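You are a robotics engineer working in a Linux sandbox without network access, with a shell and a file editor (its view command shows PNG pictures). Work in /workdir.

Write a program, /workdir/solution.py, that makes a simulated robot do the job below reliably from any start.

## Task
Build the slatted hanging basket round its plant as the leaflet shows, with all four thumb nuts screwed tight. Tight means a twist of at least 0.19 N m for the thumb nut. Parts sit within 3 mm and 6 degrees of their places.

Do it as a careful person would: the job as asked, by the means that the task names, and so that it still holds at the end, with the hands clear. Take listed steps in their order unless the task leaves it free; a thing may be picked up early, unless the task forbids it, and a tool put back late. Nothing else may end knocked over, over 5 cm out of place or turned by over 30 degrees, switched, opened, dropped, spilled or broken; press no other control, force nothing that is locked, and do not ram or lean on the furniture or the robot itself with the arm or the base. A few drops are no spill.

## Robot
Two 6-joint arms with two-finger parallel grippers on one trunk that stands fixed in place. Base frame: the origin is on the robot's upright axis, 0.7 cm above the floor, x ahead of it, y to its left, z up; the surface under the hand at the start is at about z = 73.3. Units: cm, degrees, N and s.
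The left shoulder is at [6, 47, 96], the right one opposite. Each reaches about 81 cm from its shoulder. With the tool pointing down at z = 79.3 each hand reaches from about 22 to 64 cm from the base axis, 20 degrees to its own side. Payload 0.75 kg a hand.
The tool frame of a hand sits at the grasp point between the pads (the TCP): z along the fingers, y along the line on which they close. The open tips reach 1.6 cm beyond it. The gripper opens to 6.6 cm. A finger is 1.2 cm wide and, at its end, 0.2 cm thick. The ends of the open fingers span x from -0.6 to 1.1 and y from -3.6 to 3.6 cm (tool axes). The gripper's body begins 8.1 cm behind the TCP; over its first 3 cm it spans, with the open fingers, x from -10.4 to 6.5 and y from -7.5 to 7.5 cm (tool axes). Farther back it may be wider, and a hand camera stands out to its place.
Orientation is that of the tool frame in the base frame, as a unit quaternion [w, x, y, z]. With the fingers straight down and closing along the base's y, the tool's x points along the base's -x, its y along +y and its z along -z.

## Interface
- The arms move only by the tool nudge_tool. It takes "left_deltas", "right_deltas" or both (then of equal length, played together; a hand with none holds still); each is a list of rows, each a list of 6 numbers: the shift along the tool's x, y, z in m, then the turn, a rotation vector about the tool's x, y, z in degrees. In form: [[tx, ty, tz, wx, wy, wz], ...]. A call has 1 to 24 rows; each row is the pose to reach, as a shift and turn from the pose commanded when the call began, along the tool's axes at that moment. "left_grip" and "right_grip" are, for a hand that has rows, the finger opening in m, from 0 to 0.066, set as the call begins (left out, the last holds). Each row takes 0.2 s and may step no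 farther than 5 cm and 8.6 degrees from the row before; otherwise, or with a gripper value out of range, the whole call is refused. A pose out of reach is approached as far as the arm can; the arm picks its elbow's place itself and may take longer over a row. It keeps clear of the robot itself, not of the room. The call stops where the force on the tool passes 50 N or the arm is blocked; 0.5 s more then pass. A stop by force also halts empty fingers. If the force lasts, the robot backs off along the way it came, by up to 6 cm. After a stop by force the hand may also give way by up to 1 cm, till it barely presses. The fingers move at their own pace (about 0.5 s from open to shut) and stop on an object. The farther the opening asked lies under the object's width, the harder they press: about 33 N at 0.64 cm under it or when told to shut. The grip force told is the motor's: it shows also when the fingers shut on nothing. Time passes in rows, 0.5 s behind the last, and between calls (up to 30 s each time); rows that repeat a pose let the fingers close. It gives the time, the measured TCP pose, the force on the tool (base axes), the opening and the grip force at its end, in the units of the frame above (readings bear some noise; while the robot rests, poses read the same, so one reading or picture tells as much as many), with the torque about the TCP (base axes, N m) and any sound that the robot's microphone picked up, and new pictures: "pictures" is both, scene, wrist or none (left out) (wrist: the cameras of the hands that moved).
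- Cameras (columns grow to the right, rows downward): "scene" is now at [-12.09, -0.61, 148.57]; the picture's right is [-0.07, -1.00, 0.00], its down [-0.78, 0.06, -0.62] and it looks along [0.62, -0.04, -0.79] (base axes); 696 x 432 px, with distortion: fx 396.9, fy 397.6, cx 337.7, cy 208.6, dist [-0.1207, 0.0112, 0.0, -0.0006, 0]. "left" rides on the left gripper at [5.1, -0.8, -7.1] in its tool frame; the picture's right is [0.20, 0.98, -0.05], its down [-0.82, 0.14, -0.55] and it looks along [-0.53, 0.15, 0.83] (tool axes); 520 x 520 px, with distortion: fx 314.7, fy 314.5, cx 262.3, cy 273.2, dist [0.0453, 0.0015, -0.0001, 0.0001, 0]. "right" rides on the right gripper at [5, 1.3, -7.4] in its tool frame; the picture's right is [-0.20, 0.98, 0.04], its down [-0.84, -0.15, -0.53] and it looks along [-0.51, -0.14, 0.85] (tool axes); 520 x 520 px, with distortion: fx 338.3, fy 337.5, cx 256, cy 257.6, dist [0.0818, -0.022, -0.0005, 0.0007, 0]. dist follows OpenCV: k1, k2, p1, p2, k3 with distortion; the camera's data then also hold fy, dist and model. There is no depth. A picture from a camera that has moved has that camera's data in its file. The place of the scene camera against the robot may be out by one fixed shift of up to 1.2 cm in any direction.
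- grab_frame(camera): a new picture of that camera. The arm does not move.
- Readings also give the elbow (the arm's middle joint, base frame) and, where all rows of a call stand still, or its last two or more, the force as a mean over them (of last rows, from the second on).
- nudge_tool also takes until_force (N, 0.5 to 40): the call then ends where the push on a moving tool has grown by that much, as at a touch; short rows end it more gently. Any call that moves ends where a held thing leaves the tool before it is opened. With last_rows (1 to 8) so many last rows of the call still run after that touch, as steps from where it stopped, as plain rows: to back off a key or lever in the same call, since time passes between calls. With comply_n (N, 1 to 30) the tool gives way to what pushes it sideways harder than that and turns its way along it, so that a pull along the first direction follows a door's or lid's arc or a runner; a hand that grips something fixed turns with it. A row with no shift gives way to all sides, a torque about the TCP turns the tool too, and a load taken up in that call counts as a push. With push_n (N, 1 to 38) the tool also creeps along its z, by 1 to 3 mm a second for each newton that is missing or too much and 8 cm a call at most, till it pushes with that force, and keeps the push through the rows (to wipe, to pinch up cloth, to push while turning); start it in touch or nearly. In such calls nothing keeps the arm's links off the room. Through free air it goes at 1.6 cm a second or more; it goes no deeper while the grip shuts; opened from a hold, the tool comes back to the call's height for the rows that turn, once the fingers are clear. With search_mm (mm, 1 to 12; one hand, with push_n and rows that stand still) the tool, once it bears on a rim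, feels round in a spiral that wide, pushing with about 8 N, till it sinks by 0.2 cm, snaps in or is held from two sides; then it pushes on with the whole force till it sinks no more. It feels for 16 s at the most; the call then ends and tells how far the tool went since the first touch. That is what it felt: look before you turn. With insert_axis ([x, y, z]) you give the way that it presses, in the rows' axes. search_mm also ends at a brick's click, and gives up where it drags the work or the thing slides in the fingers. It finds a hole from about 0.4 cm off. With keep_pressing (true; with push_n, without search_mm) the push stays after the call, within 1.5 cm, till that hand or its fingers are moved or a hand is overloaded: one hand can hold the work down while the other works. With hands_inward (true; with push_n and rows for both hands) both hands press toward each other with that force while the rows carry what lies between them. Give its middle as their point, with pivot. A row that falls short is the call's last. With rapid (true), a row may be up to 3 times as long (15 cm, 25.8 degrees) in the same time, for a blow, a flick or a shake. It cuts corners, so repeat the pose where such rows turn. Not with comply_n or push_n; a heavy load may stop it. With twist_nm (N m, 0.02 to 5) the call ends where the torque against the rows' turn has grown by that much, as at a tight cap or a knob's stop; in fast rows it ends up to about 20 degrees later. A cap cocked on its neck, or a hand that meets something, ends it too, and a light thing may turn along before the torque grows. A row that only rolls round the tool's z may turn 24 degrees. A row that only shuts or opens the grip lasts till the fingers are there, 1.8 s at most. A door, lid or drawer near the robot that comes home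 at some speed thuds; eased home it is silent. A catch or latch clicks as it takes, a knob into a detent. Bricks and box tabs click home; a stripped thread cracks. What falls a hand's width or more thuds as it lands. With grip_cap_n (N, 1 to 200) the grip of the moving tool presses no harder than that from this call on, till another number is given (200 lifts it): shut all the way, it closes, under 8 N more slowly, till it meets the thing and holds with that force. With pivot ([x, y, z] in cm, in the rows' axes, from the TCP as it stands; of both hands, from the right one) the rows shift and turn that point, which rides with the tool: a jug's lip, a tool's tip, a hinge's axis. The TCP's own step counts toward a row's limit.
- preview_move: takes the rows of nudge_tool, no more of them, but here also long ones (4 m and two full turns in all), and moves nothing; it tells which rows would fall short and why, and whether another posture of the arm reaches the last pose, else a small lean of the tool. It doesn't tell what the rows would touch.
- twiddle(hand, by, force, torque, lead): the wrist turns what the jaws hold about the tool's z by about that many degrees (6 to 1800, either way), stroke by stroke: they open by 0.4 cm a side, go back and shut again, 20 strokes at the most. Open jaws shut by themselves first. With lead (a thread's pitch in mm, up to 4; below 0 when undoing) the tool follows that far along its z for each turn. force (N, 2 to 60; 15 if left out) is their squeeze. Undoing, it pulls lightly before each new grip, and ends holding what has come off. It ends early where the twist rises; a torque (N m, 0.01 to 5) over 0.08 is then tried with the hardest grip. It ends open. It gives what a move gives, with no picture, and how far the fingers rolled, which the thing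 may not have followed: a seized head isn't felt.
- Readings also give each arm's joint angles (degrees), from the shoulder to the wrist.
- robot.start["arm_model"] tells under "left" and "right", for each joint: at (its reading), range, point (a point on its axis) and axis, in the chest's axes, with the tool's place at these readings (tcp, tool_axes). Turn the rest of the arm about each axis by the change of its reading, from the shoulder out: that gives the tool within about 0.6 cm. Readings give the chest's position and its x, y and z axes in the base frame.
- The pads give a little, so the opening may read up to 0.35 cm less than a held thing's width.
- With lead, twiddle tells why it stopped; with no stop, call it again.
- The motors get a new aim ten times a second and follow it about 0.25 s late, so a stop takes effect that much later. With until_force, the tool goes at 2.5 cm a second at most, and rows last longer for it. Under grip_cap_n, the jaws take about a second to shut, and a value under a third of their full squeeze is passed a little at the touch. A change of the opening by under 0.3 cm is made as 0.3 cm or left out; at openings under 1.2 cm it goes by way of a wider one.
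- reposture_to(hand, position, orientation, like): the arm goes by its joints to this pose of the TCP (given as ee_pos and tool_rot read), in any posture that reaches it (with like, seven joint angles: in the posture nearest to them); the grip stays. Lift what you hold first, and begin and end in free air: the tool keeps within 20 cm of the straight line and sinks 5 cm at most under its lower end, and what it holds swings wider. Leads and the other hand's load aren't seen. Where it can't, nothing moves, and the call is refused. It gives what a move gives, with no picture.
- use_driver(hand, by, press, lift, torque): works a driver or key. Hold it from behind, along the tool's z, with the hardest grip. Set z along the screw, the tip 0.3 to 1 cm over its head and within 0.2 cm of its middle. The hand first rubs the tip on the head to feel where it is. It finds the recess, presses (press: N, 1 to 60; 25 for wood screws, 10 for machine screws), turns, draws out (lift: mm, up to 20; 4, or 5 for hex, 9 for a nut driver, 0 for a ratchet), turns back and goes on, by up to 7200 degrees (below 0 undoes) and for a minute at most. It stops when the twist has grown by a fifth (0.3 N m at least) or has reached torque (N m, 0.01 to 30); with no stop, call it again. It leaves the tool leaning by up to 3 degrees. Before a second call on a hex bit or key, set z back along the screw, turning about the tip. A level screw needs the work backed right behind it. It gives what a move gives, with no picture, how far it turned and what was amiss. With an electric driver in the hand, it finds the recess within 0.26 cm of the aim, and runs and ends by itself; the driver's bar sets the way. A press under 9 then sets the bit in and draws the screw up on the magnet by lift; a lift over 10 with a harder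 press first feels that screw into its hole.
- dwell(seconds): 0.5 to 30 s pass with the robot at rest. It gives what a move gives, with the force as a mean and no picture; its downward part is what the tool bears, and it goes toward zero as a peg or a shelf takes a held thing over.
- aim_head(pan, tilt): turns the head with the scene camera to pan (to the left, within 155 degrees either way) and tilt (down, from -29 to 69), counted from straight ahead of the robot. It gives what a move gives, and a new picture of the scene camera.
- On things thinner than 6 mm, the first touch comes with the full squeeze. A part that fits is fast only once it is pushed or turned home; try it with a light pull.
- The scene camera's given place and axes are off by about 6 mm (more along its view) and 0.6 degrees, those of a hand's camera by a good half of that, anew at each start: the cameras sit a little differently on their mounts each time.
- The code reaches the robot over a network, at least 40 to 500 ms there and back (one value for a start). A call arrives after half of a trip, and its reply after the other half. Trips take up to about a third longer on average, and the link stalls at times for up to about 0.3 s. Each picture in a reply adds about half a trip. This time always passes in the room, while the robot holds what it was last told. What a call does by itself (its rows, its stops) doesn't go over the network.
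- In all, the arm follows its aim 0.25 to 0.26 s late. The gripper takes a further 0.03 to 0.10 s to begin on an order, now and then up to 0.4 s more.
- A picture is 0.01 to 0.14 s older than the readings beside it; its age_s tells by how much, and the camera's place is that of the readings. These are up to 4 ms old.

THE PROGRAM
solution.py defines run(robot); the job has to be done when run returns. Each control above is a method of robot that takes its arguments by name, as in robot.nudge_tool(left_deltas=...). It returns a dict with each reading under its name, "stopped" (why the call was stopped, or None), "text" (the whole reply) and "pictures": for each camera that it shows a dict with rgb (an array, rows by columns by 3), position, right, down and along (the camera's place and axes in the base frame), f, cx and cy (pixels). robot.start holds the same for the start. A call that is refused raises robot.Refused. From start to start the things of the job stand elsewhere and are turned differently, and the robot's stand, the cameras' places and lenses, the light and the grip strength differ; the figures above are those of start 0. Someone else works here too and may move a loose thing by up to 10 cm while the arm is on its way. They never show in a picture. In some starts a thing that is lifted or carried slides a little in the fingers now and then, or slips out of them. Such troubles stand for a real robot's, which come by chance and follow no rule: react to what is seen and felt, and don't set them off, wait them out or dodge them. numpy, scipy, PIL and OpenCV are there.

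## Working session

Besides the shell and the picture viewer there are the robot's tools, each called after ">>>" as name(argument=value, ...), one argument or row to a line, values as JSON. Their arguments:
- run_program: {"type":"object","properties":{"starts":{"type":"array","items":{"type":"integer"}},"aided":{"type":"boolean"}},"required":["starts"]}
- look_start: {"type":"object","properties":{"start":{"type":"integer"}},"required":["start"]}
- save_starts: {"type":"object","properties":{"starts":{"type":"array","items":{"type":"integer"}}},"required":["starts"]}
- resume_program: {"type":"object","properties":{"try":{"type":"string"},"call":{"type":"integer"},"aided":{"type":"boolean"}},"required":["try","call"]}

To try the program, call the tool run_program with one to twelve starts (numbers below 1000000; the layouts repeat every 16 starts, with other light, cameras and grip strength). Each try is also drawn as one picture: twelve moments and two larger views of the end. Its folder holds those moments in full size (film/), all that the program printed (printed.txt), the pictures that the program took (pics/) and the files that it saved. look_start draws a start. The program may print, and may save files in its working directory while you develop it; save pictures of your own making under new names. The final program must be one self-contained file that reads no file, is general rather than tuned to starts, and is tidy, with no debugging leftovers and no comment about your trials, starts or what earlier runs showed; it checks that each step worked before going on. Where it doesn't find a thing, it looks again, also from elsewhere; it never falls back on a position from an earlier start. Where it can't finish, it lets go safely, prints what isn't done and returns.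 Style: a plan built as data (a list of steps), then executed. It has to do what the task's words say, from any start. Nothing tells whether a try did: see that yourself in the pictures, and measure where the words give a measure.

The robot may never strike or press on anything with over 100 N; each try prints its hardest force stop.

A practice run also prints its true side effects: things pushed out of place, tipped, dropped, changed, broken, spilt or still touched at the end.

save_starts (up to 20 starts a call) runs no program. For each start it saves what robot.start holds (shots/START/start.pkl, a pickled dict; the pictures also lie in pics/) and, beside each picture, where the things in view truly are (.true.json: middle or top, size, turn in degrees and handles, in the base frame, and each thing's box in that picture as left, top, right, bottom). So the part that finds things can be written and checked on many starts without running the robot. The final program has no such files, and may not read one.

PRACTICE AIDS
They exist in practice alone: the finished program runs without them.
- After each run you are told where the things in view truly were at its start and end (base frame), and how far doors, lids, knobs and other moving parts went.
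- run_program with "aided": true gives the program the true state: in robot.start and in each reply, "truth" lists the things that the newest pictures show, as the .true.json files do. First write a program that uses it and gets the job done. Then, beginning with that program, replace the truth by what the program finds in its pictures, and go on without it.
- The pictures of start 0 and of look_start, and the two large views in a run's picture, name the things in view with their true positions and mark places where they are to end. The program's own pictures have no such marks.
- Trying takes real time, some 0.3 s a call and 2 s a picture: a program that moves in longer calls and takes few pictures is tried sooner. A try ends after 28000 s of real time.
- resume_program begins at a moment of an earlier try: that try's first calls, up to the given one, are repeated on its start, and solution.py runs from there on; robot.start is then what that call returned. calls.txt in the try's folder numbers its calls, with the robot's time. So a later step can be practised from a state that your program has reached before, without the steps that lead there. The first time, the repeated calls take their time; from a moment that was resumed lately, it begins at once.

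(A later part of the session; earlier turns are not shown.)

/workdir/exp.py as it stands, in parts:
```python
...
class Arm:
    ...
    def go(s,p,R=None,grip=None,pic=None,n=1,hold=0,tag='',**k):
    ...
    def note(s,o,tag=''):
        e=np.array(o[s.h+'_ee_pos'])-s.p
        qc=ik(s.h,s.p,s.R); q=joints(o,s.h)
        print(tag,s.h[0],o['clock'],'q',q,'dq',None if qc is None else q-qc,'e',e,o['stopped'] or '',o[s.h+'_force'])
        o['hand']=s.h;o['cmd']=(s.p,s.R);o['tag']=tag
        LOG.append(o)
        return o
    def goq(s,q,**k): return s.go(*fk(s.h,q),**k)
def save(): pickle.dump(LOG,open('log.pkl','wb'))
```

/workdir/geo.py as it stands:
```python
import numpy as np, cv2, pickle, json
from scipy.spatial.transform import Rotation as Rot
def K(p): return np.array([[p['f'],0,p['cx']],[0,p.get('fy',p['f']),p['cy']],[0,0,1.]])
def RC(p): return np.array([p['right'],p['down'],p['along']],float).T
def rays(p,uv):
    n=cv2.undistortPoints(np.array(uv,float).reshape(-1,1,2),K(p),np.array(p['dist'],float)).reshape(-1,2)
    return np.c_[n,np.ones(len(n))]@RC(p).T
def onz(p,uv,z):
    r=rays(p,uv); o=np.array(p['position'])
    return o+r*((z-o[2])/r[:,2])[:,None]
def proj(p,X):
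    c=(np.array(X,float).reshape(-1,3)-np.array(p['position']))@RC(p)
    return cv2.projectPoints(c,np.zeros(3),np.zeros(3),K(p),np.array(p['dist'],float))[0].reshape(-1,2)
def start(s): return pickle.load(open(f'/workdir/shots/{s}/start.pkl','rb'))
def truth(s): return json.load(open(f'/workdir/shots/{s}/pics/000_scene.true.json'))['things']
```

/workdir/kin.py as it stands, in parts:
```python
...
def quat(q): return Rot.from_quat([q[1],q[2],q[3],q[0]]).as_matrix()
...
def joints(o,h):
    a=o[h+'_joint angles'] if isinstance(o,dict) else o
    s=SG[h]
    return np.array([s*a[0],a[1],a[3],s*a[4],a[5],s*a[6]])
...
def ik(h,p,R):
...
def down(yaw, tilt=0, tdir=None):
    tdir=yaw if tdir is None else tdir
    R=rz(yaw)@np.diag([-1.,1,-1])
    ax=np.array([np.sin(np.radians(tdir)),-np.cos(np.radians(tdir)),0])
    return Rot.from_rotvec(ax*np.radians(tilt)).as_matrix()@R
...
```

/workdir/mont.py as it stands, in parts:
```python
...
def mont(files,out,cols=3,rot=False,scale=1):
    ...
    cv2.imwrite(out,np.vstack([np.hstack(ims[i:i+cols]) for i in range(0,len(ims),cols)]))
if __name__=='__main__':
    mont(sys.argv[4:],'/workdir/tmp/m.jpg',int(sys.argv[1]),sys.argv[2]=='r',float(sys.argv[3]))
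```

```bash
cd /workdir; cut -c1-200 runs/005_start0/printed.txt | head -72 | sed 's/  */ /g'
```

```text
still l 0.8 q [-42.5 15.3 81. -0.2 84.3 -42.4] dq [-0.01 0.08 -0.16 -0.14 0.11 0.08] e [-0.01 -0.03 0. ] [0.9, -1.0, 1.2]
still l 3.8 q [-42.5 15.3 81. -0.2 84.3 -42.4] dq [-0.01 0.08 -0.16 -0.14 0.11 0.08] e [-0.01 -0.03 0. ] [0.4, -2.4, 0.7]
 r 5.9 q [ 16.6 -18.4 120.6 0.3 78.3 16.3] dq [ 0.12 0.5 -0.51 0.58 -0.17 -0.13] e [0.25 0.33 0.02] [4.3, 0.5, 0.1]
 l 7.9 q [-41.8 25.4 73.7 28.9 51.4 -49.1] dq [-0.44 -0.96 0.58 -0.72 0.95 0.22] e [-0.72 -0.06 0.36] [-3.9, 4.5, -1.5]
leaf l 9.6 q [-31.7 44.7 52.2 22.3 48.6 -36.4] dq [-0.24 -0.73 0.91 -0.14 -0.01 -0.26] e [-0.36 -0.13 0.18] [-6.0, 4.7, -0.4]
leaf l 11.0 q [-37.9 64.5 13.7 21.9 68.2 -35.1] dq None e [0.34 9.6 0.43] [-1.8, 1.4, 1.0]
leaf l 12.2 q [-38.7 60.7 37.5 26.4 52.5 -44.2] dq None e [ 0.09 9.54 -2.6 ] [9.6, -7.9, -1.1]
leaf l 14.1 q [-22.8 40.5 76.6 23.8 28.6 -35.3] dq [ 9.2 -6.06 15.7 -3.78 -10.48 8.09] e [-0.08 9.4 -2.52] [6.6, -3.1, -2.3]
leaf l 15.6 q [-20.9 49.6 51.9 6.1 59. -18.3] dq [ 8.49 -18.82 36.57 -2.2 -19.04 6.51] e [0.33 9.28 0.2 ] [-7.8, 2.7, -0.3]
leaf l 17.4 q [-36.7 55. 41.1 13.6 54.7 -26.8] dq None e [0.51 9.65 0.21] [-7.1, 5.3, -0.3]
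 l 19.2 q [-29.9 22.8 77.5 14.9 54. -30.7] dq [ 9.54 -8.31 16.1 -3.56 -9.27 8.55] e [ 1.06 8.97 -1.46] [5.7, -3.4, 0.1]
 l 20.9 q [-28. 13.5 89.1 -0.3 77.8 -7.9] dq [10.85 -7.85 13.17 -0.3 -4.92 10.95] e [ 0.95 9.22 -0.73] [5.2, -3.7, 0.1]
dwell l 22.7 q [-28. 13.5 89.2 -0.4 78. -7.8] dq [10.85 -7.85 13.27 -0.4 -4.72 11.05] e [ 0.89 9.24 -0.75] [4.7, -2.7, 0.6]
dwell l 24.4 q [-28. 13.5 89.2 -0.4 78. -7.8] dq [10.85 -7.85 13.27 -0.4 -4.72 11.05] e [ 0.89 9.24 -0.75] [5.0, -3.9, 0.7]
dwell l 26.1 q [-28. 13.5 89.2 -0.4 78. -7.8] dq [10.85 -7.85 13.27 -0.4 -4.72 11.05] e [ 0.89 9.24 -0.75] [4.6, -3.1, -0.5]
still l 27.1 q [-28. 13.5 89.2 -0.4 78. -7.8] dq [10.85 -7.85 13.27 -0.4 -4.72 11.05] e [ 0.89 9.24 -0.75] [5.3, -3.0, -0.6]
still l 28.0 q [-28. 13.5 89.2 -0.4 78. -7.8] dq [10.85 -7.85 13.27 -0.4 -4.72 11.05] e [ 0.89 9.24 -0.75] [4.7, -2.3, -1.3]
still l 28.9 q [-28. 13.5 89.2 -0.4 78. -7.8] dq [10.85 -7.85 13.27 -0.4 -4.72 11.05] e [ 0.89 9.24 -0.75] [4.7, -3.1, 0.4]
still10 l 31.9 q [-28. 13.5 89.2 -0.4 78. -7.8] dq [10.85 -7.85 13.27 -0.4 -4.72 11.05] e [ 0.89 9.24 -0.75] [6.0, -3.0, -0.7]
sw0.25 l 32.8 q [-27.7 13.4 89.4 -0.3 78.3 -7.5] dq [10.9 -7.7 13.22 -0.55 -4.67 11.1 ] e [ 0.81 9.22 -0.87] [5.5, -2.6, 0.3]
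sw0.50 l 33.8 q [-27.4 13.2 89.6 -0. 78.5 -7.3] dq [10.95 -7.65 13.17 -0.5 -4.72 11.05] e [ 0.74 9.22 -0.85] [4.7, -2.1, -0.3]
sw0.75 l 34.9 q [-27.2 12.9 89.9 0.2 78.5 -7.2] dq [10.9 -7.7 13.22 -0.55 -4.97 10.9 ] e [ 0.71 9.14 -0.88] [5.1, -3.7, -0.4]
sw1.00 l 35.9 q [-27. 12.5 90.3 0.8 78.7 -7. ] dq [10.85 -7.85 13.37 -0.2 -5.02 10.85] e [ 0.65 9.24 -0.87] [4.5, -3.1, -0.2]
sw1.25 l 36.9 q [-26.4 12. 90.7 0.8 78.7 -6.6] dq [11.2 -8.1 13.52 -0.45 -5.27 11. ] e [ 0.59 9.33 -0.84] [4.9, -3.6, -0.2]
sw1.50 l 38.0 q [-26.3 12. 90.7 1.3 79.4 -6.1] dq [11.05 -7.85 13.27 -0.2 -4.82 11.25] e [ 0.5 9.35 -0.94] [3.4, -1.5, -0.9]
sw1.75 l 39.0 q [-25.9 11.9 90.7 1.5 79.5 -5.8] dq [11.2 -7.7 13.02 -0.25 -4.97 11.3 ] e [ 0.56 9.34 -0.88] [3.7, -2.3, -0.2]
sw2.00 l 40.0 q [-25.7 11.6 91.1 2. 79.6 -5.6] dq [11.15 -7.75 13.17 -0. -5.12 11.25] e [ 0.52 9.36 -0.92] [5.0, -1.8, 1.5]
sw1.75 l 41.1 q [-25.7 11.6 91.1 1.9 79.7 -5.6] dq [11.4 -8. 13.42 0.15 -4.77 11.5 ] e [ 0.5 9.7 -0.85] [2.1, -1.3, -0.1]
sw1.50 l 42.1 q [-25.9 11.6 91.1 1.4 79.7 -5.7] dq [11.45 -8.25 13.67 -0.1 -4.52 11.65] e [ 0.38 9.74 -0.78] [2.9, -0.4, 0.9]
sw1.25 l 43.1 q [-26.2 11.6 90.9 1.4 79.7 -5.9] dq [11.4 -8.5 13.72 0.15 -4.27 11.7 ] e [ 0.33 9.85 -0.62] [-0.6, 1.4, -1.9]
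sw1.00 l 44.1 q [-26.5 11.6 90.9 0.9 79.4 -6.6] dq [11.35 -8.75 13.97 -0.1 -4.32 11.25] e [ 0.3 9.78 -0.52] [0.0, 1.0, -0.4]
sw0.75 l 45.3 q [-26.9 11.6 90.9 0.8 79.1 -6.9] dq [11.2 -9. 14.22 0.05 -4.37 11.2 ] e [ 0.3 9.8 -0.45] [-1.9, 0.3, -1.4]
sw0.50 l 46.4 q [-27.4 11.5 90.9 0.2 78.8 -7.3] dq [10.95 -9.35 14.47 -0.3 -4.42 11.05] e [ 0.16 9.65 -0.37] [-2.4, 1.4, -2.3]
sw0.25 l 47.4 q [-27.5 11.5 90.6 -0. 78.6 -7.4] dq [11.1 -9.6 14.42 -0.25 -4.37 11.2 ] e [ 0.27 9.76 -0.15] [-3.3, 1.8, -1.2]
sw0.00 l 48.4 q [-27.7 11.5 90.4 -0.1 78.4 -7.6] dq [11.15 -9.85 14.47 -0.1 -4.32 11.25] e [0.34 9.84 0.03] [-3.5, 2.3, -1.2]
sw-0.25 l 49.5 q [-28. 11.5 90.4 -0.3 77.9 -7.8] dq [ 11.1 -10.1 14.72 -0.05 -4.57 11.3 ] e [0.38 9.86 0.09] [-1.5, 2.1, -0.9]
sw-0.50 l 50.5 q [-28.3 11.5 90.4 -0.7 77.9 -7.9] dq [ 11.05 -10.35 14.97 -0.2 -4.32 11.45] e [0.31 9.93 0.18] [-3.6, 2.7, -0.8]
sw-0.75 l 51.5 q [-28.6 11.6 90.2 -1.1 77.7 -8.6] dq [ 11. -10.5 15.02 -0.35 -4.27 11. ] e [0.24 9.88 0.31] [-4.7, 2.8, -1.0]
sw-1.00 l 52.6 q [-28.9 11.8 90. -1.5 77.4 -8.7] dq [ 10.95 -10.55 15.07 -0.5 -4.32 11.15] e [0.29 9.87 0.31] [-3.9, 2.5, -0.6]
sw-1.25 l 53.6 q [-29.2 11.9 90. -1.8 77. -9. ] dq [ 10.9 -10.7 15.32 -0.55 -4.47 11.1 ] e [0.31 9.87 0.37] [-2.3, 1.3, -0.1]
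sw-1.50 l 54.8 q [-29.5 12.1 89.8 -1.9 77. -9.2] dq [ 10.85 -10.75 15.37 -0.4 -4.22 11.15] e [0.33 9.93 0.35] [-4.7, 2.9, -0.7]
sw-1.75 l 55.9 q [-29.8 12.2 89.8 -2.2 76.6 -9.4] dq [ 10.8 -10.9 15.62 -0.45 -4.37 11.2 ] e [0.34 9.93 0.35] [-4.2, 3.4, -0.6]
sw-2.00 l 56.9 q [-30.1 12.4 89.8 -2.5 76. -9.5] dq [ 10.75 -10.95 15.87 -0.5 -4.72 11.35] e [0.41 9.92 0.32] [-3.1, 1.4, 0.1]
sw-1.75 l 58.0 q [-30. 12.4 89.8 -2.5 76. -9.5] dq [ 10.6 -10.7 15.62 -0.75 -4.97 11.1 ] e [0.4 9.61 0.24] [-1.3, 1.1, -0.5]
sw-1.50 l 59.0 q [-29.9 12.4 89.8 -2.2 76. -9.5] dq [ 10.45 -10.45 15.37 -0.7 -5.22 10.85] e [0.45 9.42 0.17] [0.7, -1.1, 1.4]
sw-1.25 l 60.0 q [-29.5 12.4 89.8 -2.1 76.2 -9.2] dq [ 10.6 -10.2 15.12 -0.85 -5.27 10.9 ] e [0.49 9.36 0.1 ] [0.1, -1.0, 0.8]
sw-1.00 l 61.0 q [-29.2 12.4 89.8 -1.6 76.6 -8.9] dq [10.65 -9.95 14.87 -0.6 -5.12 10.95] e [0.53 9.42 0.03] [1.4, -0.6, -0.1]
sw-0.75 l 62.1 q [-28.9 12.4 90.1 -1.4 76.7 -8.7] dq [10.7 -9.7 14.92 -0.65 -5.27 10.9 ] e [ 0.47 9.41 -0.23] [3.1, -2.0, 1.4]
sw-0.50 l 63.1 q [-28.6 12.4 90.2 -1.1 76.8 -8.6] dq [10.75 -9.45 14.77 -0.6 -5.42 10.75] e [ 0.52 9.38 -0.35] [2.3, -0.9, -0.4]
sw-0.25 l 64.2 q [-28.2 12.4 90.3 -0.9 77.1 -8.2] dq [10.9 -9.2 14.62 -0.65 -5.37 10.9 ] e [ 0.55 9.4 -0.49] [2.1, -0.9, -0.1]
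sw0.00 l 65.3 q [-27.9 12.4 90.3 -0.7 77.5 -7.9] dq [10.95 -8.95 14.37 -0.7 -5.22 10.95] e [ 0.54 9.36 -0.56] [3.5, -1.2, -0.4]
dwell l 68.1 q [-27.9 12.4 90.3 -0.7 77.5 -7.9] dq [10.95 -8.95 14.37 -0.7 -5.22 10.95] e [ 0.54 9.36 -0.56] [1.8, -1.8, -0.8]
dwell l 70.8 q [-27.9 12.4 90.3 -0.7 77.5 -7.9] dq [10.95 -8.95 14.37 -0.7 -5.22 10.95] e [ 0.54 9.36 -0.56] [2.9, -2.4, 0.3]
cal l 72.6 q [-34. 12.3 83.5 -5.1 88.8 -34.7] dq [ 10.21 -12.45 19.15 0.69 -5.56 10.8 ] e [ 0.44 9.94 -0.23] [-2.4, 1.7, -1.9]
cal l 74.7 q [-35.3 18.6 86.9 15.7 62.8 -36.6] dq [ 9.61 -12.57 19.24 -0.9 -9.9 7.36] e [0.61 9.77 0.59] [1.2, -0.6, 2.0]
cal l 77.3 q [-42. 19.7 77.3 0.8 83.3 -84.8] dq [ 8.26 -16.14 26.82 0.18 -10.95 8.33] e [ 0.45 9.8 -0.16] [-3.9, 3.3, -1.8]
cal l 81.4 q [-22.7 22.6 71.2 -6. 94.6 40.3] dq [ 10.06 -10.44 16.64 1.29 -5.5 10.8 ] e [0.3 9.53 0.25] [-6.1, 2.8, -1.3]
cal l 84.6 q [-30.8 26.4 69.5 -9.8 85.6 -40.5] dq [ 9.17 -14.53 24.43 -0.05 -8.58 10.97] e [0.31 9.8 0.25] [-3.6, 3.0, -1.0]
cal l 86.5 q [-35.9 26.3 69. -0.7 78.3 -28.8] dq [ 8.67 -14.33 27.73 -1.51 -11.39 8.63] e [ 0.39 9.67 -1.77] [2.6, -1.7, -0.7]
cal l 89.1 q [-35.5 24.2 79.2 1. 74.5 20.4] dq [ 8.74 -11.2 21.32 -0.68 -8.86 8.65] e [ 0.37 9.42 -1.31] [6.0, -4.4, -0.1]
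cal l 90.7 q [-32.3 24. 72.1 -4.6 87.9 11.8] dq [ 9.32 -11.62 22.84 0.21 -8.55 10.77] e [ 0.52 9.61 -1.74] [-0.1, -0.4, -3.1]
cal l 93.1 q [-18.4 8.5 92.9 -13.7 59.9 68.3] dq [12.47 -5.6 9.63 -5.67 -0.42 14.47] e [ 0.5 9.48 -1.11] [5.9, -2.8, 0.2]
cal l 95.5 q [-37. 4.9 95. 15.8 61.5 -5.8] dq [ 10.39 -12.05 16.73 -2.77 -7.63 9.53] e [ 0.34 9.61 -0.02] [-3.6, 3.4, -1.8]
cal l 98.8 q [-30.7 16.3 78.8 -19.6 71.2 -58.3] dq [ 9.83 -12.07 17.78 -3.25 -2.91 12.37] e [0.33 9.54 0.59] [0.6, 0.1, 2.0]
cal l 103.8 q [-28.2 31.2 70.2 17.2 74.5 80.2] dq [ 9.28 -9.84 20.01 -0.79 -10.79 6.32] e [ 0.47 9.43 -1.53] [7.5, -3.0, 1.0]
cal l 108.5 q [-39.2 26.5 76.2 -3. 91.5 -62.8] dq [ 8.46 -12.68 24.33 1.88 -9.31 9.29] e [ 0.67 9.62 -1.19] [5.7, -5.0, 0.6]
cal l 111.7 q [-32.2 27.3 69.4 -3.7 92.9 22.5] dq [ 8.69 -14.65 25.13 1.58 -10.29 9.59] e [0.32 9.47 0.09] [-5.7, 3.3, -0.9]
cal l 115.3 q [-33.6 13.6 88.1 -10.4 69.2 -64.5] dq [ 10.32 -10.22 17.56 -2.67 -4.67 11.88] e [ 0.59 9.66 -1.14] [5.8, -3.4, 1.0]
cal l 117.5 q [ -41.2 20.9 80.4 8.2 73.5 -105.1] dq [ 8.45 -15.28 24.73 -0.43 -11.31 7.3 ] e [0.54 9.73 0.26] [-4.8, 4.3, -2.4]
 l 120.7 q [ -36.7 28.4 63.4 5.9 93.7 -175.1] dq [ 6.93 -23.48 42.53 2.28 -21.21 -340.71] e [ 0.05 9.16 -0.09] [-5.3, 3.1, -2.0]
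 l 126.0 q [-34.3 25.4 70.5 0.1 85.3 3.4] dq [ 8.1 -13.43 25.65 0.1 -11.02 20.8 ] e [ 0.04 9.04 -1.44] [-1.2, 1.9, -2.5]
cal l 129.6 q [-27.5 31.8 56. -6.3 98.5 103. ] dq [ 7.72 -11.78 21.14 2.17 -6.99 22.1 ] e [ 0.53 8.52 -0.16] [-6.8, 4.0, -2.7]
```

```bash
cd /workdir; python3 -c "
import pickle;from mont import *
L=[o for o in pickle.load(open('runs/005_start0/log.pkl','rb')) if o['tag']=='leaf']
mont([L[i]['pictures']['left']['rgb'][:,:,::-1].copy() for i in (1,2)],'tmp/m.jpg',2,True,1.6)
"
```

```text
(no output)
```

View /workdir/tmp/m.jpg

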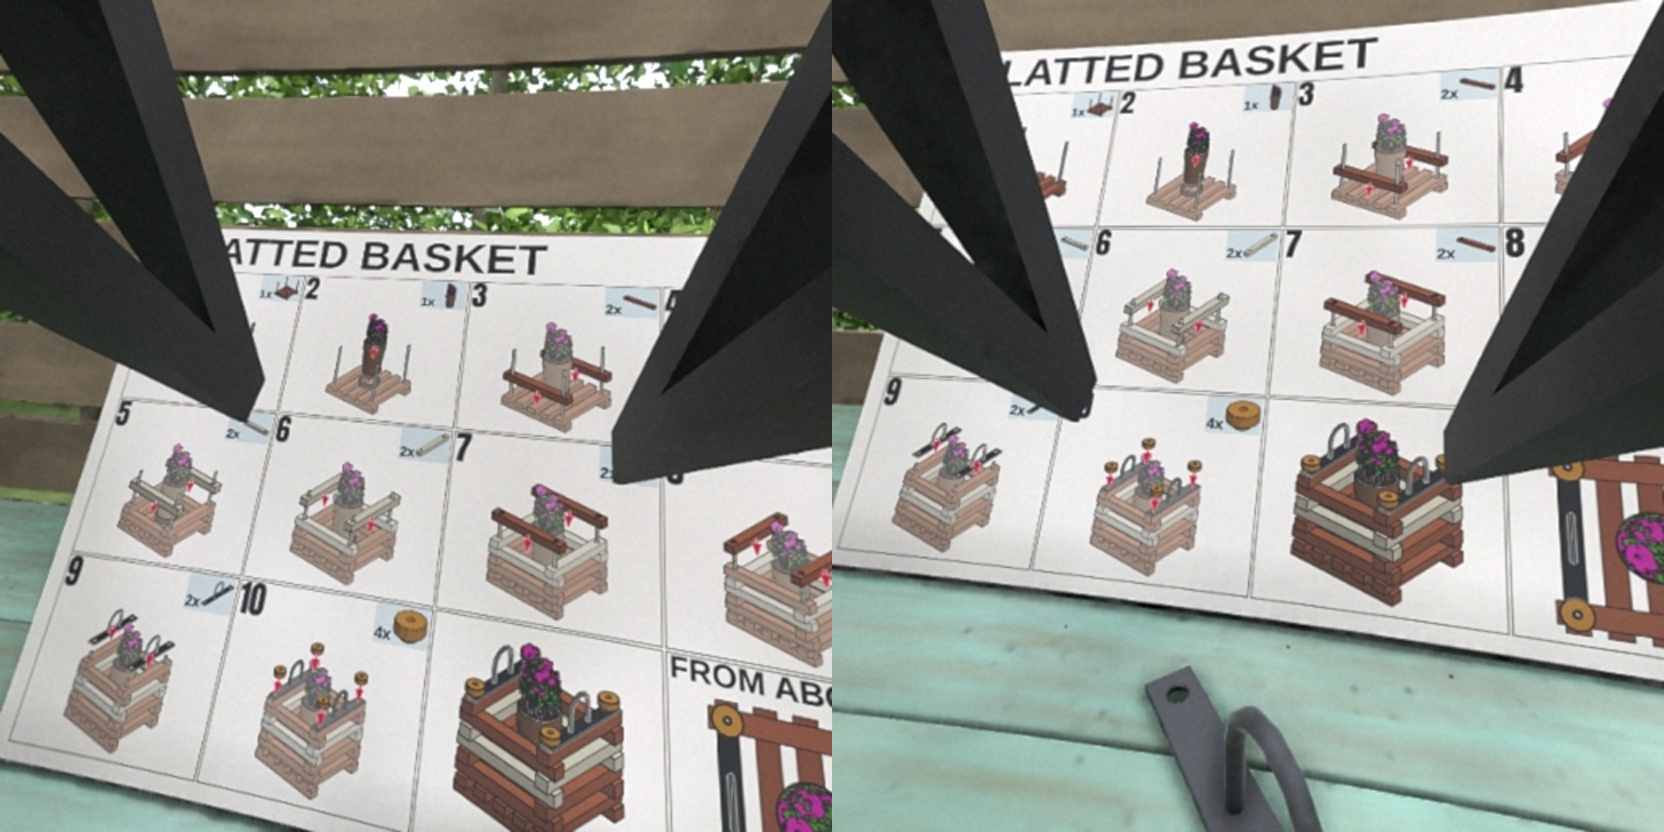

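```bash
cd /workdir; cat > ba.py <<'EOF'
from geo import *; from kin import *
import scipy.sparse as sp, scipy.sparse.linalg as spl, sys
np.set_printoptions(precision=2,suppress=True,linewidth=200)
def feats(pics,mask):
    sift=cv2.SIFT_create(1500,contrastThreshold=0.012,enable_precise_upscale=True)
    out=[]
    for p in pics:
        g=cv2.cvtColor(p['rgb'],cv2.COLOR_RGB2GRAY)
        k,d=sift.detectAndCompute(g,mask)
        uv=np.array([x.pt for x in k])
        n=cv2.undistortPoints(uv.reshape(-1,1,2),K(p),np.array(p['dist'],float)).reshape(-1,2)
        out.append((n,np.sqrt(d/d.sum(1,keepdims=True))))
    return out
def tracks(F,pairs):
    par={}
    def find(a):
        while par.setdefault(a,a)!=a:
            par[a]=par[par[a]];a=par[a]
        return a
    for i,j in pairs:
        S=F[i][1]@F[j][1].T
        b=S.argmax(1);s1=S.max(1);mut=S.argmax(0)[b]==np.arange(len(b))
        S[np.arange(len(b)),b]=0;s2=S.max(1)
        ok=np.where(mut&((1-s1)<0.55*(1-s2)))[0]
        if len(ok)<20: continue
        E,m=cv2.findEssentialMat(F[i][0][ok],F[j][0][b[ok]],np.eye(3),cv2.RANSAC,.999,1/320)
        if m is None or m.sum()<15: continue
        for a in ok[m.ravel()>0]: par[find((i,a))]=find((j,b[a]))
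    T={}
    for a in list(par): T.setdefault(find(a),[]).append(a)
    return [t for t in T.values() if len(t)>=3 and len(set(x[0] for x in t))==len(t)]
def skew(v):
    z=np.zeros(len(v));return np.stack([z,-v[:,2],v[:,1],v[:,2],z,-v[:,0],-v[:,1],v[:,0],z],1).reshape(-1,3,3)
def solve(pics,mask,pairs=None):
    F=feats(pics,mask);N=len(pics)
    T=tracks(F,pairs or [(i,j) for i in range(N) for j in range(i)])
    C0=np.array([p['position'] for p in pics]);R0=np.array([Rot.from_matrix(RC(p)).as_matrix() for p in pics])
    X=[];obs=[]
    for t in T:
        d=np.array([R0[i]@np.r_[F[i][0][a],1] for i,a in t]);d/=np.linalg.norm(d,axis=1)[:,None]
        c=C0[[i for i,a in t]]
        if np.ptp(c,axis=0).max()<4: continue
        P=np.eye(3)-d[:,:,None]*d[:,None]
        x=np.linalg.solve(P.sum(0),np.einsum('nij,nj->i',P,c))
        if ((x-c)*d).sum(1).min()<8 or ((x-c)*d).sum(1).max()>120: continue
        obs+=[(i,len(X),*F[i][0][a]) for i,a in t];X.append(x)
    X=np.array(X);obs=np.array(obs);ci=obs[:,0].astype(int);xi=obs[:,1].astype(int);M=len(obs)
    C=C0.copy();R=R0.copy()
    for it in range(25):
        v=X[xi]-C[ci];c=np.einsum('nji,nj->ni',R[ci],v)
        r=(c[:,:2]/c[:,2:]-obs[:,2:])*320;e=np.linalg.norm(r,axis=1)
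        w=1/np.sqrt(1+(e/max(.5,20*.6**it))**2)*(c[:,2]>3)
        D=np.zeros((M,2,3));D[:,0,0]=D[:,1,1]=1/c[:,2];D[:,:,2]=-c[:,:2]/c[:,2:]**2
        JX=D@R[ci].transpose(0,2,1)*320*w[:,None,None];JR=JX@skew(v)
        J=np.concatenate([-JX,JR,JX],2)
        cols=np.c_[ci[:,None]*6+np.arange(6),6*N+xi[:,None]*3+np.arange(3)]
        A=sp.csr_matrix((J.ravel(),(np.repeat(np.arange(2*M),9),np.repeat(cols,2,0).ravel())),shape=(2*M,6*N+3*len(X)))
        g=A.T@(r*w[:,None]).ravel();dg=np.full(len(g),1e-3)
        for k in range(3): dg[k:6*N:6]+=.1;g[k:6*N:6]+=.1*(C-C0)[:,k]
        H=(A.T@A+sp.diags(dg)).tocsr();n=6*N
        V=np.zeros((len(X),3,3));np.add.at(V,xi,JX.transpose(0,2,1)@JX);Vi=sp.block_diag(list(np.linalg.inv(V+1e-3*np.eye(3))),format='csr')
        W=H[:n,n:];WV=W@Vi
        dc=-np.linalg.solve((H[:n,:n]-WV@W.T).toarray(),g[:n]-WV@g[n:]);dx=-Vi@(g[n:]+W.T@dc)
        dc=dc.reshape(N,6);C+=dc[:,:3];R=Rot.from_rotvec(dc[:,3:]).as_matrix()@R;X+=dx.reshape(-1,3)
    print(len(X),M,'median err',np.median(e),np.bincount(ci[e<1],minlength=N))
    good=np.bincount(xi[e<1],minlength=len(X))>=4
    return C,R,X[good]
def fmask(pics):
    m=np.percentile([p['rgb'].max(2) for p in pics],85,axis=0)<110
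    return (~(cv2.dilate(m.astype(np.uint8),np.ones((17,17)))>0)).astype(np.uint8)*255
if __name__=='__main__':
    L=[o for o in pickle.load(open('runs/005_start0/log.pkl','rb')) if o['pictures']]
    pics=[o['pictures']['left'] for o in L]
    C,R,X=solve(pics,fmask(pics[-36:]))
    pickle.dump((C,R,X),open('tmp/ba5.pkl','wb'))
    for o,p,c,r in zip(L,pics,C,R):
        print(o['tag'],joints(o,'left'),c-p['position'],rv(r@RC(p).T))
EOF
time python3 ba.py | sed 's/  */ /g'
```

```text
2603 21416 median err 0.2578023591780152 [363 376 390 237 109 388 249 253 262 277 262 254 247 263 277 276 260 283 255 265 276 265 279 280 282 264 259 271 267 263 278 279 273 276 262 266 282 276 266 329 217 211 249 285 223 252 153 277 226
 144 205 207 262 164 100 197 122 257 219 141 221 141 220 128 273 123 182 224 205 228 231 213 198 247]
leaf [-31.7 44.7 52.2 22.3 48.6 -36.4] [ 0.06 -0.17 0.07] [ 3.31 -1.31 -2.13]
leaf [-37.9 64.5 13.7 21.9 68.2 -35.1] [ 0.31 -0.18 0.12] [ 3.11 -1.61 -0.98]
leaf [-38.7 60.7 37.5 26.4 52.5 -44.2] [-0.03 -0.28 0.19] [ 2.9 -1.56 -2.31]
leaf [-22.8 40.5 76.6 23.8 28.6 -35.3] [-0.31 -0.28 -0.14] [ 3.03 -0.72 -3.45]
leaf [-20.9 49.6 51.9 6.1 59. -18.3] [-0.29 0.13 -0.46] [ 2.94 -1. -2.59]
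leaf [-36.7 55. 41.1 13.6 54.7 -26.8] [ 0.07 -0.24 -0.02] [ 2.74 -1.69 -2.13]
sw0.25 [-27.7 13.4 89.4 -0.3 78.3 -7.5] [-0.01 0.04 0.03] [ 1.99 -1.01 -2.55]
sw0.50 [-27.4 13.2 89.6 -0. 78.5 -7.3] [-0.04 0.1 -0.01] [ 2.03 -0.98 -2.58]
sw0.75 [-27.2 12.9 89.9 0.2 78.5 -7.2] [-0.01 0.09 -0. ] [ 2.04 -0.93 -2.56]
sw1.00 [-27. 12.5 90.3 0.8 78.7 -7. ] [-0.05 0.07 -0.01] [ 2.04 -0.92 -2.58]
sw1.25 [-26.4 12. 90.7 0.8 78.7 -6.6] [-0.02 0.11 0.01] [ 2.06 -0.87 -2.61]
sw1.50 [-26.3 12. 90.7 1.3 79.4 -6.1] [-0.01 0.11 -0. ] [ 2.07 -0.83 -2.59]
sw1.75 [-25.9 11.9 90.7 1.5 79.5 -5.8] [-0.02 0.13 -0. ] [ 2.08 -0.83 -2.6 ]
sw2.00 [-25.7 11.6 91.1 2. 79.6 -5.6] [-0.02 0.11 0.03] [ 2.04 -0.78 -2.58]
sw1.75 [-25.7 11.6 91.1 1.9 79.7 -5.6] [-0.04 0.14 0.01] [ 2.06 -0.81 -2.6 ]
sw1.50 [-25.9 11.6 91.1 1.4 79.7 -5.7] [-0.02 0.12 0.02] [ 2.08 -0.83 -2.59]
sw1.25 [-26.2 11.6 90.9 1.4 79.7 -5.9] [-0.03 0.14 0.02] [ 2.09 -0.81 -2.57]
sw1.00 [-26.5 11.6 90.9 0.9 79.4 -6.6] [-0.03 0.12 0.02] [ 2.07 -0.87 -2.56]
sw0.75 [-26.9 11.6 90.9 0.8 79.1 -6.9] [-0. 0.12 0.05] [ 2.07 -0.88 -2.58]
sw0.50 [-27.4 11.5 90.9 0.2 78.8 -7.3] [-0.01 0.09 0.03] [ 2.09 -0.97 -2.56]
sw0.25 [-27.5 11.5 90.6 -0. 78.6 -7.4] [-0.02 0.08 -0.01] [ 2.06 -1.02 -2.52]
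sw0.00 [-27.7 11.5 90.4 -0.1 78.4 -7.6] [0.05 0.09 0. ] [ 2.04 -0.98 -2.51]
sw-0.25 [-28. 11.5 90.4 -0.3 77.9 -7.8] [0.01 0.09 0.01] [ 2.06 -1.03 -2.53]
sw-0.50 [-28.3 11.5 90.4 -0.7 77.9 -7.9] [0.04 0.08 0.02] [ 2.05 -1.03 -2.51]
sw-0.75 [-28.6 11.6 90.2 -1.1 77.7 -8.6] [ 0.03 0.06 -0.01] [ 2.02 -1.06 -2.49]
sw-1.00 [-28.9 11.8 90. -1.5 77.4 -8.7] [ 0.02 0.06 -0.02] [ 2.05 -1.14 -2.45]
sw-1.25 [-29.2 11.9 90. -1.8 77. -9. ] [ 0. 0.05 -0.01] [ 2. -1.17 -2.47]
sw-1.50 [-29.5 12.1 89.8 -1.9 77. -9.2] [0.03 0.04 0.01] [ 1.97 -1.13 -2.49]
sw-1.75 [-29.8 12.2 89.8 -2.2 76.6 -9.4] [ 0.05 0.01 -0. ] [ 1.97 -1.17 -2.49]
sw-2.00 [-30.1 12.4 89.8 -2.5 76. -9.5] [0.03 0.04 0. ] [ 1.98 -1.22 -2.48]
sw-1.75 [-30. 12.4 89.8 -2.5 76. -9.5] [ 0.02 0.04 -0. ] [ 1.98 -1.22 -2.49]
sw-1.50 [-29.9 12.4 89.8 -2.2 76. -9.5] [0.02 0.02 0. ] [ 2. -1.23 -2.48]
sw-1.25 [-29.5 12.4 89.8 -2.1 76.2 -9.2] [0.04 0.05 0.01] [ 2.01 -1.19 -2.51]
sw-1.00 [-29.2 12.4 89.8 -1.6 76.6 -8.9] [0.03 0.06 0. ] [ 2.01 -1.15 -2.53]
sw-0.75 [-28.9 12.4 90.1 -1.4 76.7 -8.7] [0.04 0.01 0.04] [ 2. -1.05 -2.54]
sw-0.50 [-28.6 12.4 90.2 -1.1 76.8 -8.6] [-0.01 0.04 0.01] [ 2.03 -1.07 -2.55]
sw-0.25 [-28.2 12.4 90.3 -0.9 77.1 -8.2] [-0. 0.03 -0.01] [ 1.96 -1.12 -2.52]
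sw0.00 [-27.9 12.4 90.3 -0.7 77.5 -7.9] [-0.03 0.05 0. ] [ 2.06 -1.04 -2.55]
cal [-34. 12.3 83.5 -5.1 88.8 -34.7] [ 0.07 0.01 -0.12] [ 1.79 -1.55 -2.03]
cal [-35.3 18.6 86.9 15.7 62.8 -36.6] [ 0.16 -0.02 0.17] [ 2.32 -1.2 -2.9 ]
cal [-42. 19.7 77.3 0.8 83.3 -84.8] [ 0.2 0.05 -0.01] [ 1.8 -1.75 -2.17]
cal [-22.7 22.6 71.2 -6. 94.6 40.3] [-0.21 -0. -0.05] [ 1.97 -0.6 -1.86]
cal [-30.8 26.4 69.5 -9.8 85.6 -40.5] [-0.05 0.01 -0.36] [ 1.95 -1.54 -1.95]
cal [-35.9 26.3 69. -0.7 78.3 -28.8] [ 0.14 -0.05 -0.15] [ 1.99 -1.71 -2.11]
cal [-35.5 24.2 79.2 1. 74.5 20.4] [-0.07 -0.16 0.09] [ 1.76 -1.2 -2.63]
cal [-32.3 24. 72.1 -4.6 87.9 11.8] [-0.08 -0.11 -0.08] [ 1.76 -1.3 -2.07]
cal [-18.4 8.5 92.9 -13.7 59.9 68.3] [-0.09 -0.05 0.19] [ 2.87 -0.66 -2.35]
cal [-37. 4.9 95. 15.8 61.5 -5.8] [ 0.32 -0.13 0.46] [ 2.41 -1.4 -2.57]
cal [-30.7 16.3 78.8 -19.6 71.2 -58.3] [ 0.12 -0.13 -0.37] [ 2.4 -2.06 -1.53]
cal [-28.2 31.2 70.2 17.2 74.5 80.2] [-0.23 -0.09 0.14] [ 2.48 -0.12 -2.67]
cal [-39.2 26.5 76.2 -3. 91.5 -62.8] [-0.1 0.07 -0.16] [ 1.38 -1.44 -2.46]
cal [-32.2 27.3 69.4 -3.7 92.9 22.5] [-0.16 -0.11 -0.04] [ 1.57 -1.01 -2.06]
cal [-33.6 13.6 88.1 -10.4 69.2 -64.5] [ 0.02 -0.02 -0.19] [ 2.13 -1.9 -2.23]
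cal [ -41.2 20.9 80.4 8.2 73.5 -105.1] [0.12 0.08 0.1 ] [ 2.17 -1.59 -2.51]
cal [-27.5 31.8 56. -6.3 98.5 103. ] [-0.38 0.13 -0.02] [ 1.99 -0.63 -1.53]
cal [-31.7 29.4 70.9 -8.3 71.2 -63.9] [-0.08 0.05 -0.38] [ 2.24 -1.76 -2.26]
cal [-41. 22.1 76.3 20.1 82.6 -77.8] [0.29 0.15 0.24] [ 2.25 -1.17 -2.53]
cal [-34.4 24.6 74.8 -5.8 82. -63.9] [-0.01 0.07 -0.26] [ 1.91 -1.59 -2.23]
cal [-43.2 11.7 94.5 20.3 62. 6.6] [ 0.23 -0.31 0.54] [ 1.95 -1.25 -3.06]
cal [-40.1 19.8 83.2 -9.8 65. -89.6] [ 0.04 -0.13 -0.14] [ 2.01 -2.13 -2.2 ]
cal [-35.4 21.2 73.3 -2.7 99.8 -12.4] [-0.03 -0.05 -0.06] [ 1.42 -1.19 -1.91]
cal [-30.6 24.8 71.6 -6.3 90.6 69. ] [-0.26 -0.06 0.08] [ 1.71 -0.82 -2.07]
cal [-35.4 29.1 68.4 1.6 93.5 -68.2] [-0.04 0.23 -0.21] [ 1.74 -1.24 -2.23]
cal [-30.5 31.5 63.3 0.6 86.3 88.1] [-0.24 -0.04 0.06] [ 2.1 -0.63 -2.13]
cal [-40.6 23.3 72.4 7.6 88. -36. ] [0.15 0.02 0.04] [ 1.7 -1.48 -2.27]
cal [-26.3 30. 55.8 -14.4 94.9 87.7] [-0.28 0.05 -0.07] [ 1.97 -0.89 -1.32]
cal [ -44.5 14.8 95.5 10.2 53.7 -105.3] [ 0.04 -0.2 0.23] [ 2.06 -1.9 -2.92]
cal [-42.1 25.4 74.5 12.9 93.9 -44.7] [0.19 0.09 0.13] [ 1.53 -1.07 -2.53]
cal [-32.1 12. 99. 6.6 61.6 29.4] [-0.04 -0.18 0.3 ] [ 1.97 -0.85 -3.19]
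cal [-25.7 26.4 63.4 -19.3 99.2 -35.2] [-0.08 -0.06 -0.48] [ 1.8 -1.39 -1.29]
cal [-36.1 12.4 92. -0.8 74.7 -11.6] [ 0.09 -0.1 0.11] [ 1.72 -1.37 -2.65]
cal [-44.4 11.9 93.8 10.2 69.7 -57.4] [ 0.23 -0.06 0.23] [ 1.67 -1.73 -2.89]
cal [-32.6 22.7 81.3 16.3 60.7 57.8] [-0.02 -0.23 0.3 ] [ 2.5 -0.67 -2.84]
cal [-34.4 28.8 68.7 -8.2 84.5 -32.5] [-0.05 -0.06 -0.29] [ 1.75 -1.65 -2.07]
real	0m52.212s
user	1m36.037s
sys	0m0.677s
```

```bash
cd /workdir; cat > fit1.py <<'EOF'
from geo import *; from kin import *
from scipy.optimize import least_squares
np.set_printoptions(precision=3,suppress=True,linewidth=200)
LL=[o for o in pickle.load(open('runs/005_start0/log.pkl','rb')) if o['hand']=='left']
for a,b in zip(LL,LL[1:]): b['sg']=np.sign(joints(b,'left')-joints(a,'left'))
L=[o for o in LL if o['pictures']]
C,R,X=pickle.load(open('tmp/ba5.pkl','rb'))
h='left'
mR=Rot.from_matrix([quat(o[h+'_tool_rot']).T@RC(o['pictures'][h]) for o in L]).mean().as_matrix()
mps=np.array([quat(o[h+'_tool_rot']).T@(o['pictures'][h]['position']-o[h+'_ee_pos']) for o in L]);mp=mps.mean(0);print(mp,mps.std(0))
Q=[]
for o in L:
    p=o['pictures'][h];Rt=Rot.from_matrix(RC(p)@mR.T).as_matrix();Q.append(ik(h,p['position']-Rt@mp,Rt))
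idx=[i for i,o in enumerate(L) if not o['tag'].startswith('sw')]+[10]
def grav(q):
    A=rz(q[0])@ry(q[1]); B=A@ry(q[2]-90); B2=B@rx(q[3]); Cc=B2@ry(q[4])@rx(q[5])
    e=A@UP;w=e+B[:,0]*FORE;t=w+Cc[:,0]*9+Cc[:,2]*-1
    ms=[(.8,e*.7),(.75,e+B[:,0]*18),(.8,t)]
    def tq(o,ax,ms): return sum(np.cross(x-o,[0,0,-9.8*m])@ax for m,x in ms)/100
    return np.array([0,tq(0*e,A[:,1],ms),tq(e,A[:,1],ms[1:]),tq(w,B[:,0],ms[2:]),tq(w,B2[:,1],ms[2:]),tq(w,Cc[:,0],ms[2:])])
G=np.array([grav(q) for q in Q])
names=dict(gauge=7,off=6,mount=6,comp=6,gain=6,back=6,gsign=6)
def run(use,show=False):
    def unp(x):
        P={k:np.zeros(n) for k,n in names.items()};j=0
        for k in use:P[k]=x[j:j+names[k]];j+=names[k]
        return P
    def res(x,raw=False):
        P=unp(x);r=[];g=P['gauge'];Gr=Rot.from_rotvec(g[:3],degrees=True).as_matrix();M=mR@Rot.from_rotvec(P['mount'][3:],degrees=True).as_matrix()
        for i in idx:
            q=Q[i]+P['off']+P['comp']*G[i]+P['gain']*Q[i]/100+P['back']*L[i]['sg']+P['gsign']*np.tanh(G[i]/.05)
            p,Rt=fk(h,q);c=p+Rt@(mp+P['mount'][:3]);rc=Rt@M
            c2=Gr@(C[i]-C.mean(0))*(1+g[6]/100)+C.mean(0)+g[3:6]
            r.append(np.r_[c2-c,rv(Gr@R[i]@rc.T)])
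        r=np.array(r)
        return r if raw else np.r_[(r/[.03,.03,.03,.06,.06,.06]).ravel(),x/2]
    s=least_squares(res,np.zeros(sum(names[k] for k in use)),loss='soft_l1',f_scale=2)
    r=res(s.x,True);print(use,r.std(0))
    for k in use: print('   ',k,unp(s.x)[k])
    if show:
        for i,a in zip(idx,r):print(L[i]['tag'],Q[i].round(0),a.round(2),G[i].round(2))
run(['gauge','off','mount'])
run(['gauge','off','mount','comp'])
run(['gauge','off','mount','comp','gain'])
run(['gauge','off','mount','comp','back'])
run(['gauge','off','mount','comp','gsign'])
run(['gauge','off','mount','comp','gsign','gain','back'])
EOF
time python3 fit1.py | sed 's/  */ /g'
```

```text
[ 5.099 -0.82 -6.967] [0.016 0.015 0.015]
['gauge', 'off', 'mount'] [0.032 0.029 0.032 0.034 0.053 0.04 ]
 gauge [ 0.628 -1.353 -0.354 0.799 0.391 -0.798 -0.262]
 off [-0.179 0.414 -0.176 3.707 -0.82 0.94 ]
 mount [-0.211 -0.133 0.517 -0.28 -0.691 0.659]
['gauge', 'off', 'mount', 'comp'] [0.031 0.029 0.031 0.033 0.055 0.038]
 gauge [ 0.638 -1.315 -0.358 0.775 0.408 -0.778 -0.2 ]
 off [-0.176 0.274 0.036 3.694 -0.791 0.946]
 mount [-0.205 -0.133 0.507 -0.276 -0.693 0.665]
 comp [-0. 0.014 -0.048 0.039 -0.055 -0.893]
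['gauge', 'off', 'mount', 'comp', 'gain'] [0.028 0.027 0.03 0.032 0.055 0.029]
 gauge [ 0.608 -1.376 -0.271 0.831 0.442 -0.692 -0.721]
 off [-0.248 0.363 0.473 3.705 -0.389 0.946]
 mount [-0.24 -0.128 0.435 -0.313 -0.697 0.66 ]
 comp [ 0. 0.016 -0.031 -0.397 -0.561 -0.314]
 gain [-0.472 -0.605 -0.601 -0.431 -0.585 0.013]
['gauge', 'off', 'mount', 'comp', 'back'] [0.031 0.029 0.03 0.033 0.055 0.034]
 gauge [ 0.641 -1.304 -0.351 0.778 0.414 -0.783 -0.219]
 off [-0.166 0.296 0.043 3.689 -0.799 0.948]
 mount [-0.206 -0.132 0.503 -0.275 -0.693 0.667]
 comp [-0. 0.012 -0.046 0.047 -0.064 -0.634]
 back [-0.001 0.001 -0.009 0.001 -0.009 0.015]
['gauge', 'off', 'mount', 'comp', 'gsign'] [0.031 0.029 0.031 0.032 0.055 0.037]
 gauge [ 0.639 -1.312 -0.36 0.774 0.407 -0.777 -0.201]
 off [-0.177 0.138 0.015 3.692 -0.789 0.947]
 mount [-0.205 -0.133 0.507 -0.276 -0.694 0.665]
 comp [ 0. 0.014 -0.046 0.008 -0.036 -0.094]
 gsign [-0. 0.138 0.015 0.006 -0.004 -0.05 ]
['gauge', 'off', 'mount', 'comp', 'gsign', 'gain', 'back'] [0.028 0.028 0.029 0.032 0.054 0.028]
 gauge [ 0.602 -1.387 -0.265 0.837 0.448 -0.686 -0.735]
 off [-0.253 0.212 0.216 3.705 -0.418 0.949]
 mount [-0.24 -0.127 0.432 -0.312 -0.698 0.663]
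 comp [ 0. 0.003 -0.027 -0.373 -0.514 -0.088]
 gsign [ 0. 0.212 0.216 0.002 -0.005 -0.015]
 gain [-0.518 -0.503 -0.571 -0.402 -0.556 0.019]
 back [ 0.003 0.001 -0.007 0.003 -0.006 -0.006]
real	0m9.558s
user	0m10.845s
sys	0m0.073s
```

```bash
cd /workdir; cat > solution.py <<'EOF'
import sys; sys.path.insert(0,'/workdir')
from exp import *
def run(robot):
    L=Arm(robot,'left');R=Arm(robot,'right')
    L.go([35,12,100],down(0))
    R.go([35,-16,108],down(90,58),hold=2,pic='wrist',tag='g0')
    L.go([35,12,100],down(-90),grip=1.8,hold=2,tag='gL')
    R.go(R.p,pic='wrist',tag='g1')
    L.go([35,12,100],down(-90),grip=6.6,hold=3,tag='gL')
    R.go(R.p,pic='wrist',tag='g2')
    L.go([35,8,108],down(-90,88),grip=1.8,hold=3,tag='gL')
    R.go(R.p,pic='wrist',tag='g3')
    L.go([35,20,102],down(-45,0),grip=6.6)
    L.go([30,45,102],down(0,0))
    R.go([40,-22,100],down(30))
    q0=ik('right',R.p,R.R)
    sg=np.array([1,-1,1,1,1,1])
    for rep in range(2):
      for a in list(np.arange(.2,3.1,.2))+list(np.arange(2.8,-.1,-.2)):
        R.goq(q0+a*sg,tag='sw%.2f'%a)
    for a in list(np.arange(2,3.01,.05)):
        R.goq(q0+a*sg,tag='sw%.2f'%a,hold=1)
    for k in range(6):
        R.goq(q0-4*sg,tag='rep-',n=3)
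        R.goq(q0+4*sg,tag='rep+',n=3 if k<3 else 12)
    o=robot.reposture_to(hand='right',position=[40,-22,100],orientation=[0,0,1,0]); R.p=np.array([40.,-22,100]);R.R=down(0);R.note(o,'repo');print(o['text'])
    R.go([40,-22,105],tag='up');R.go([40,-22,100],tag='dn')
    save()
EOF
```

```text
(no output)
```

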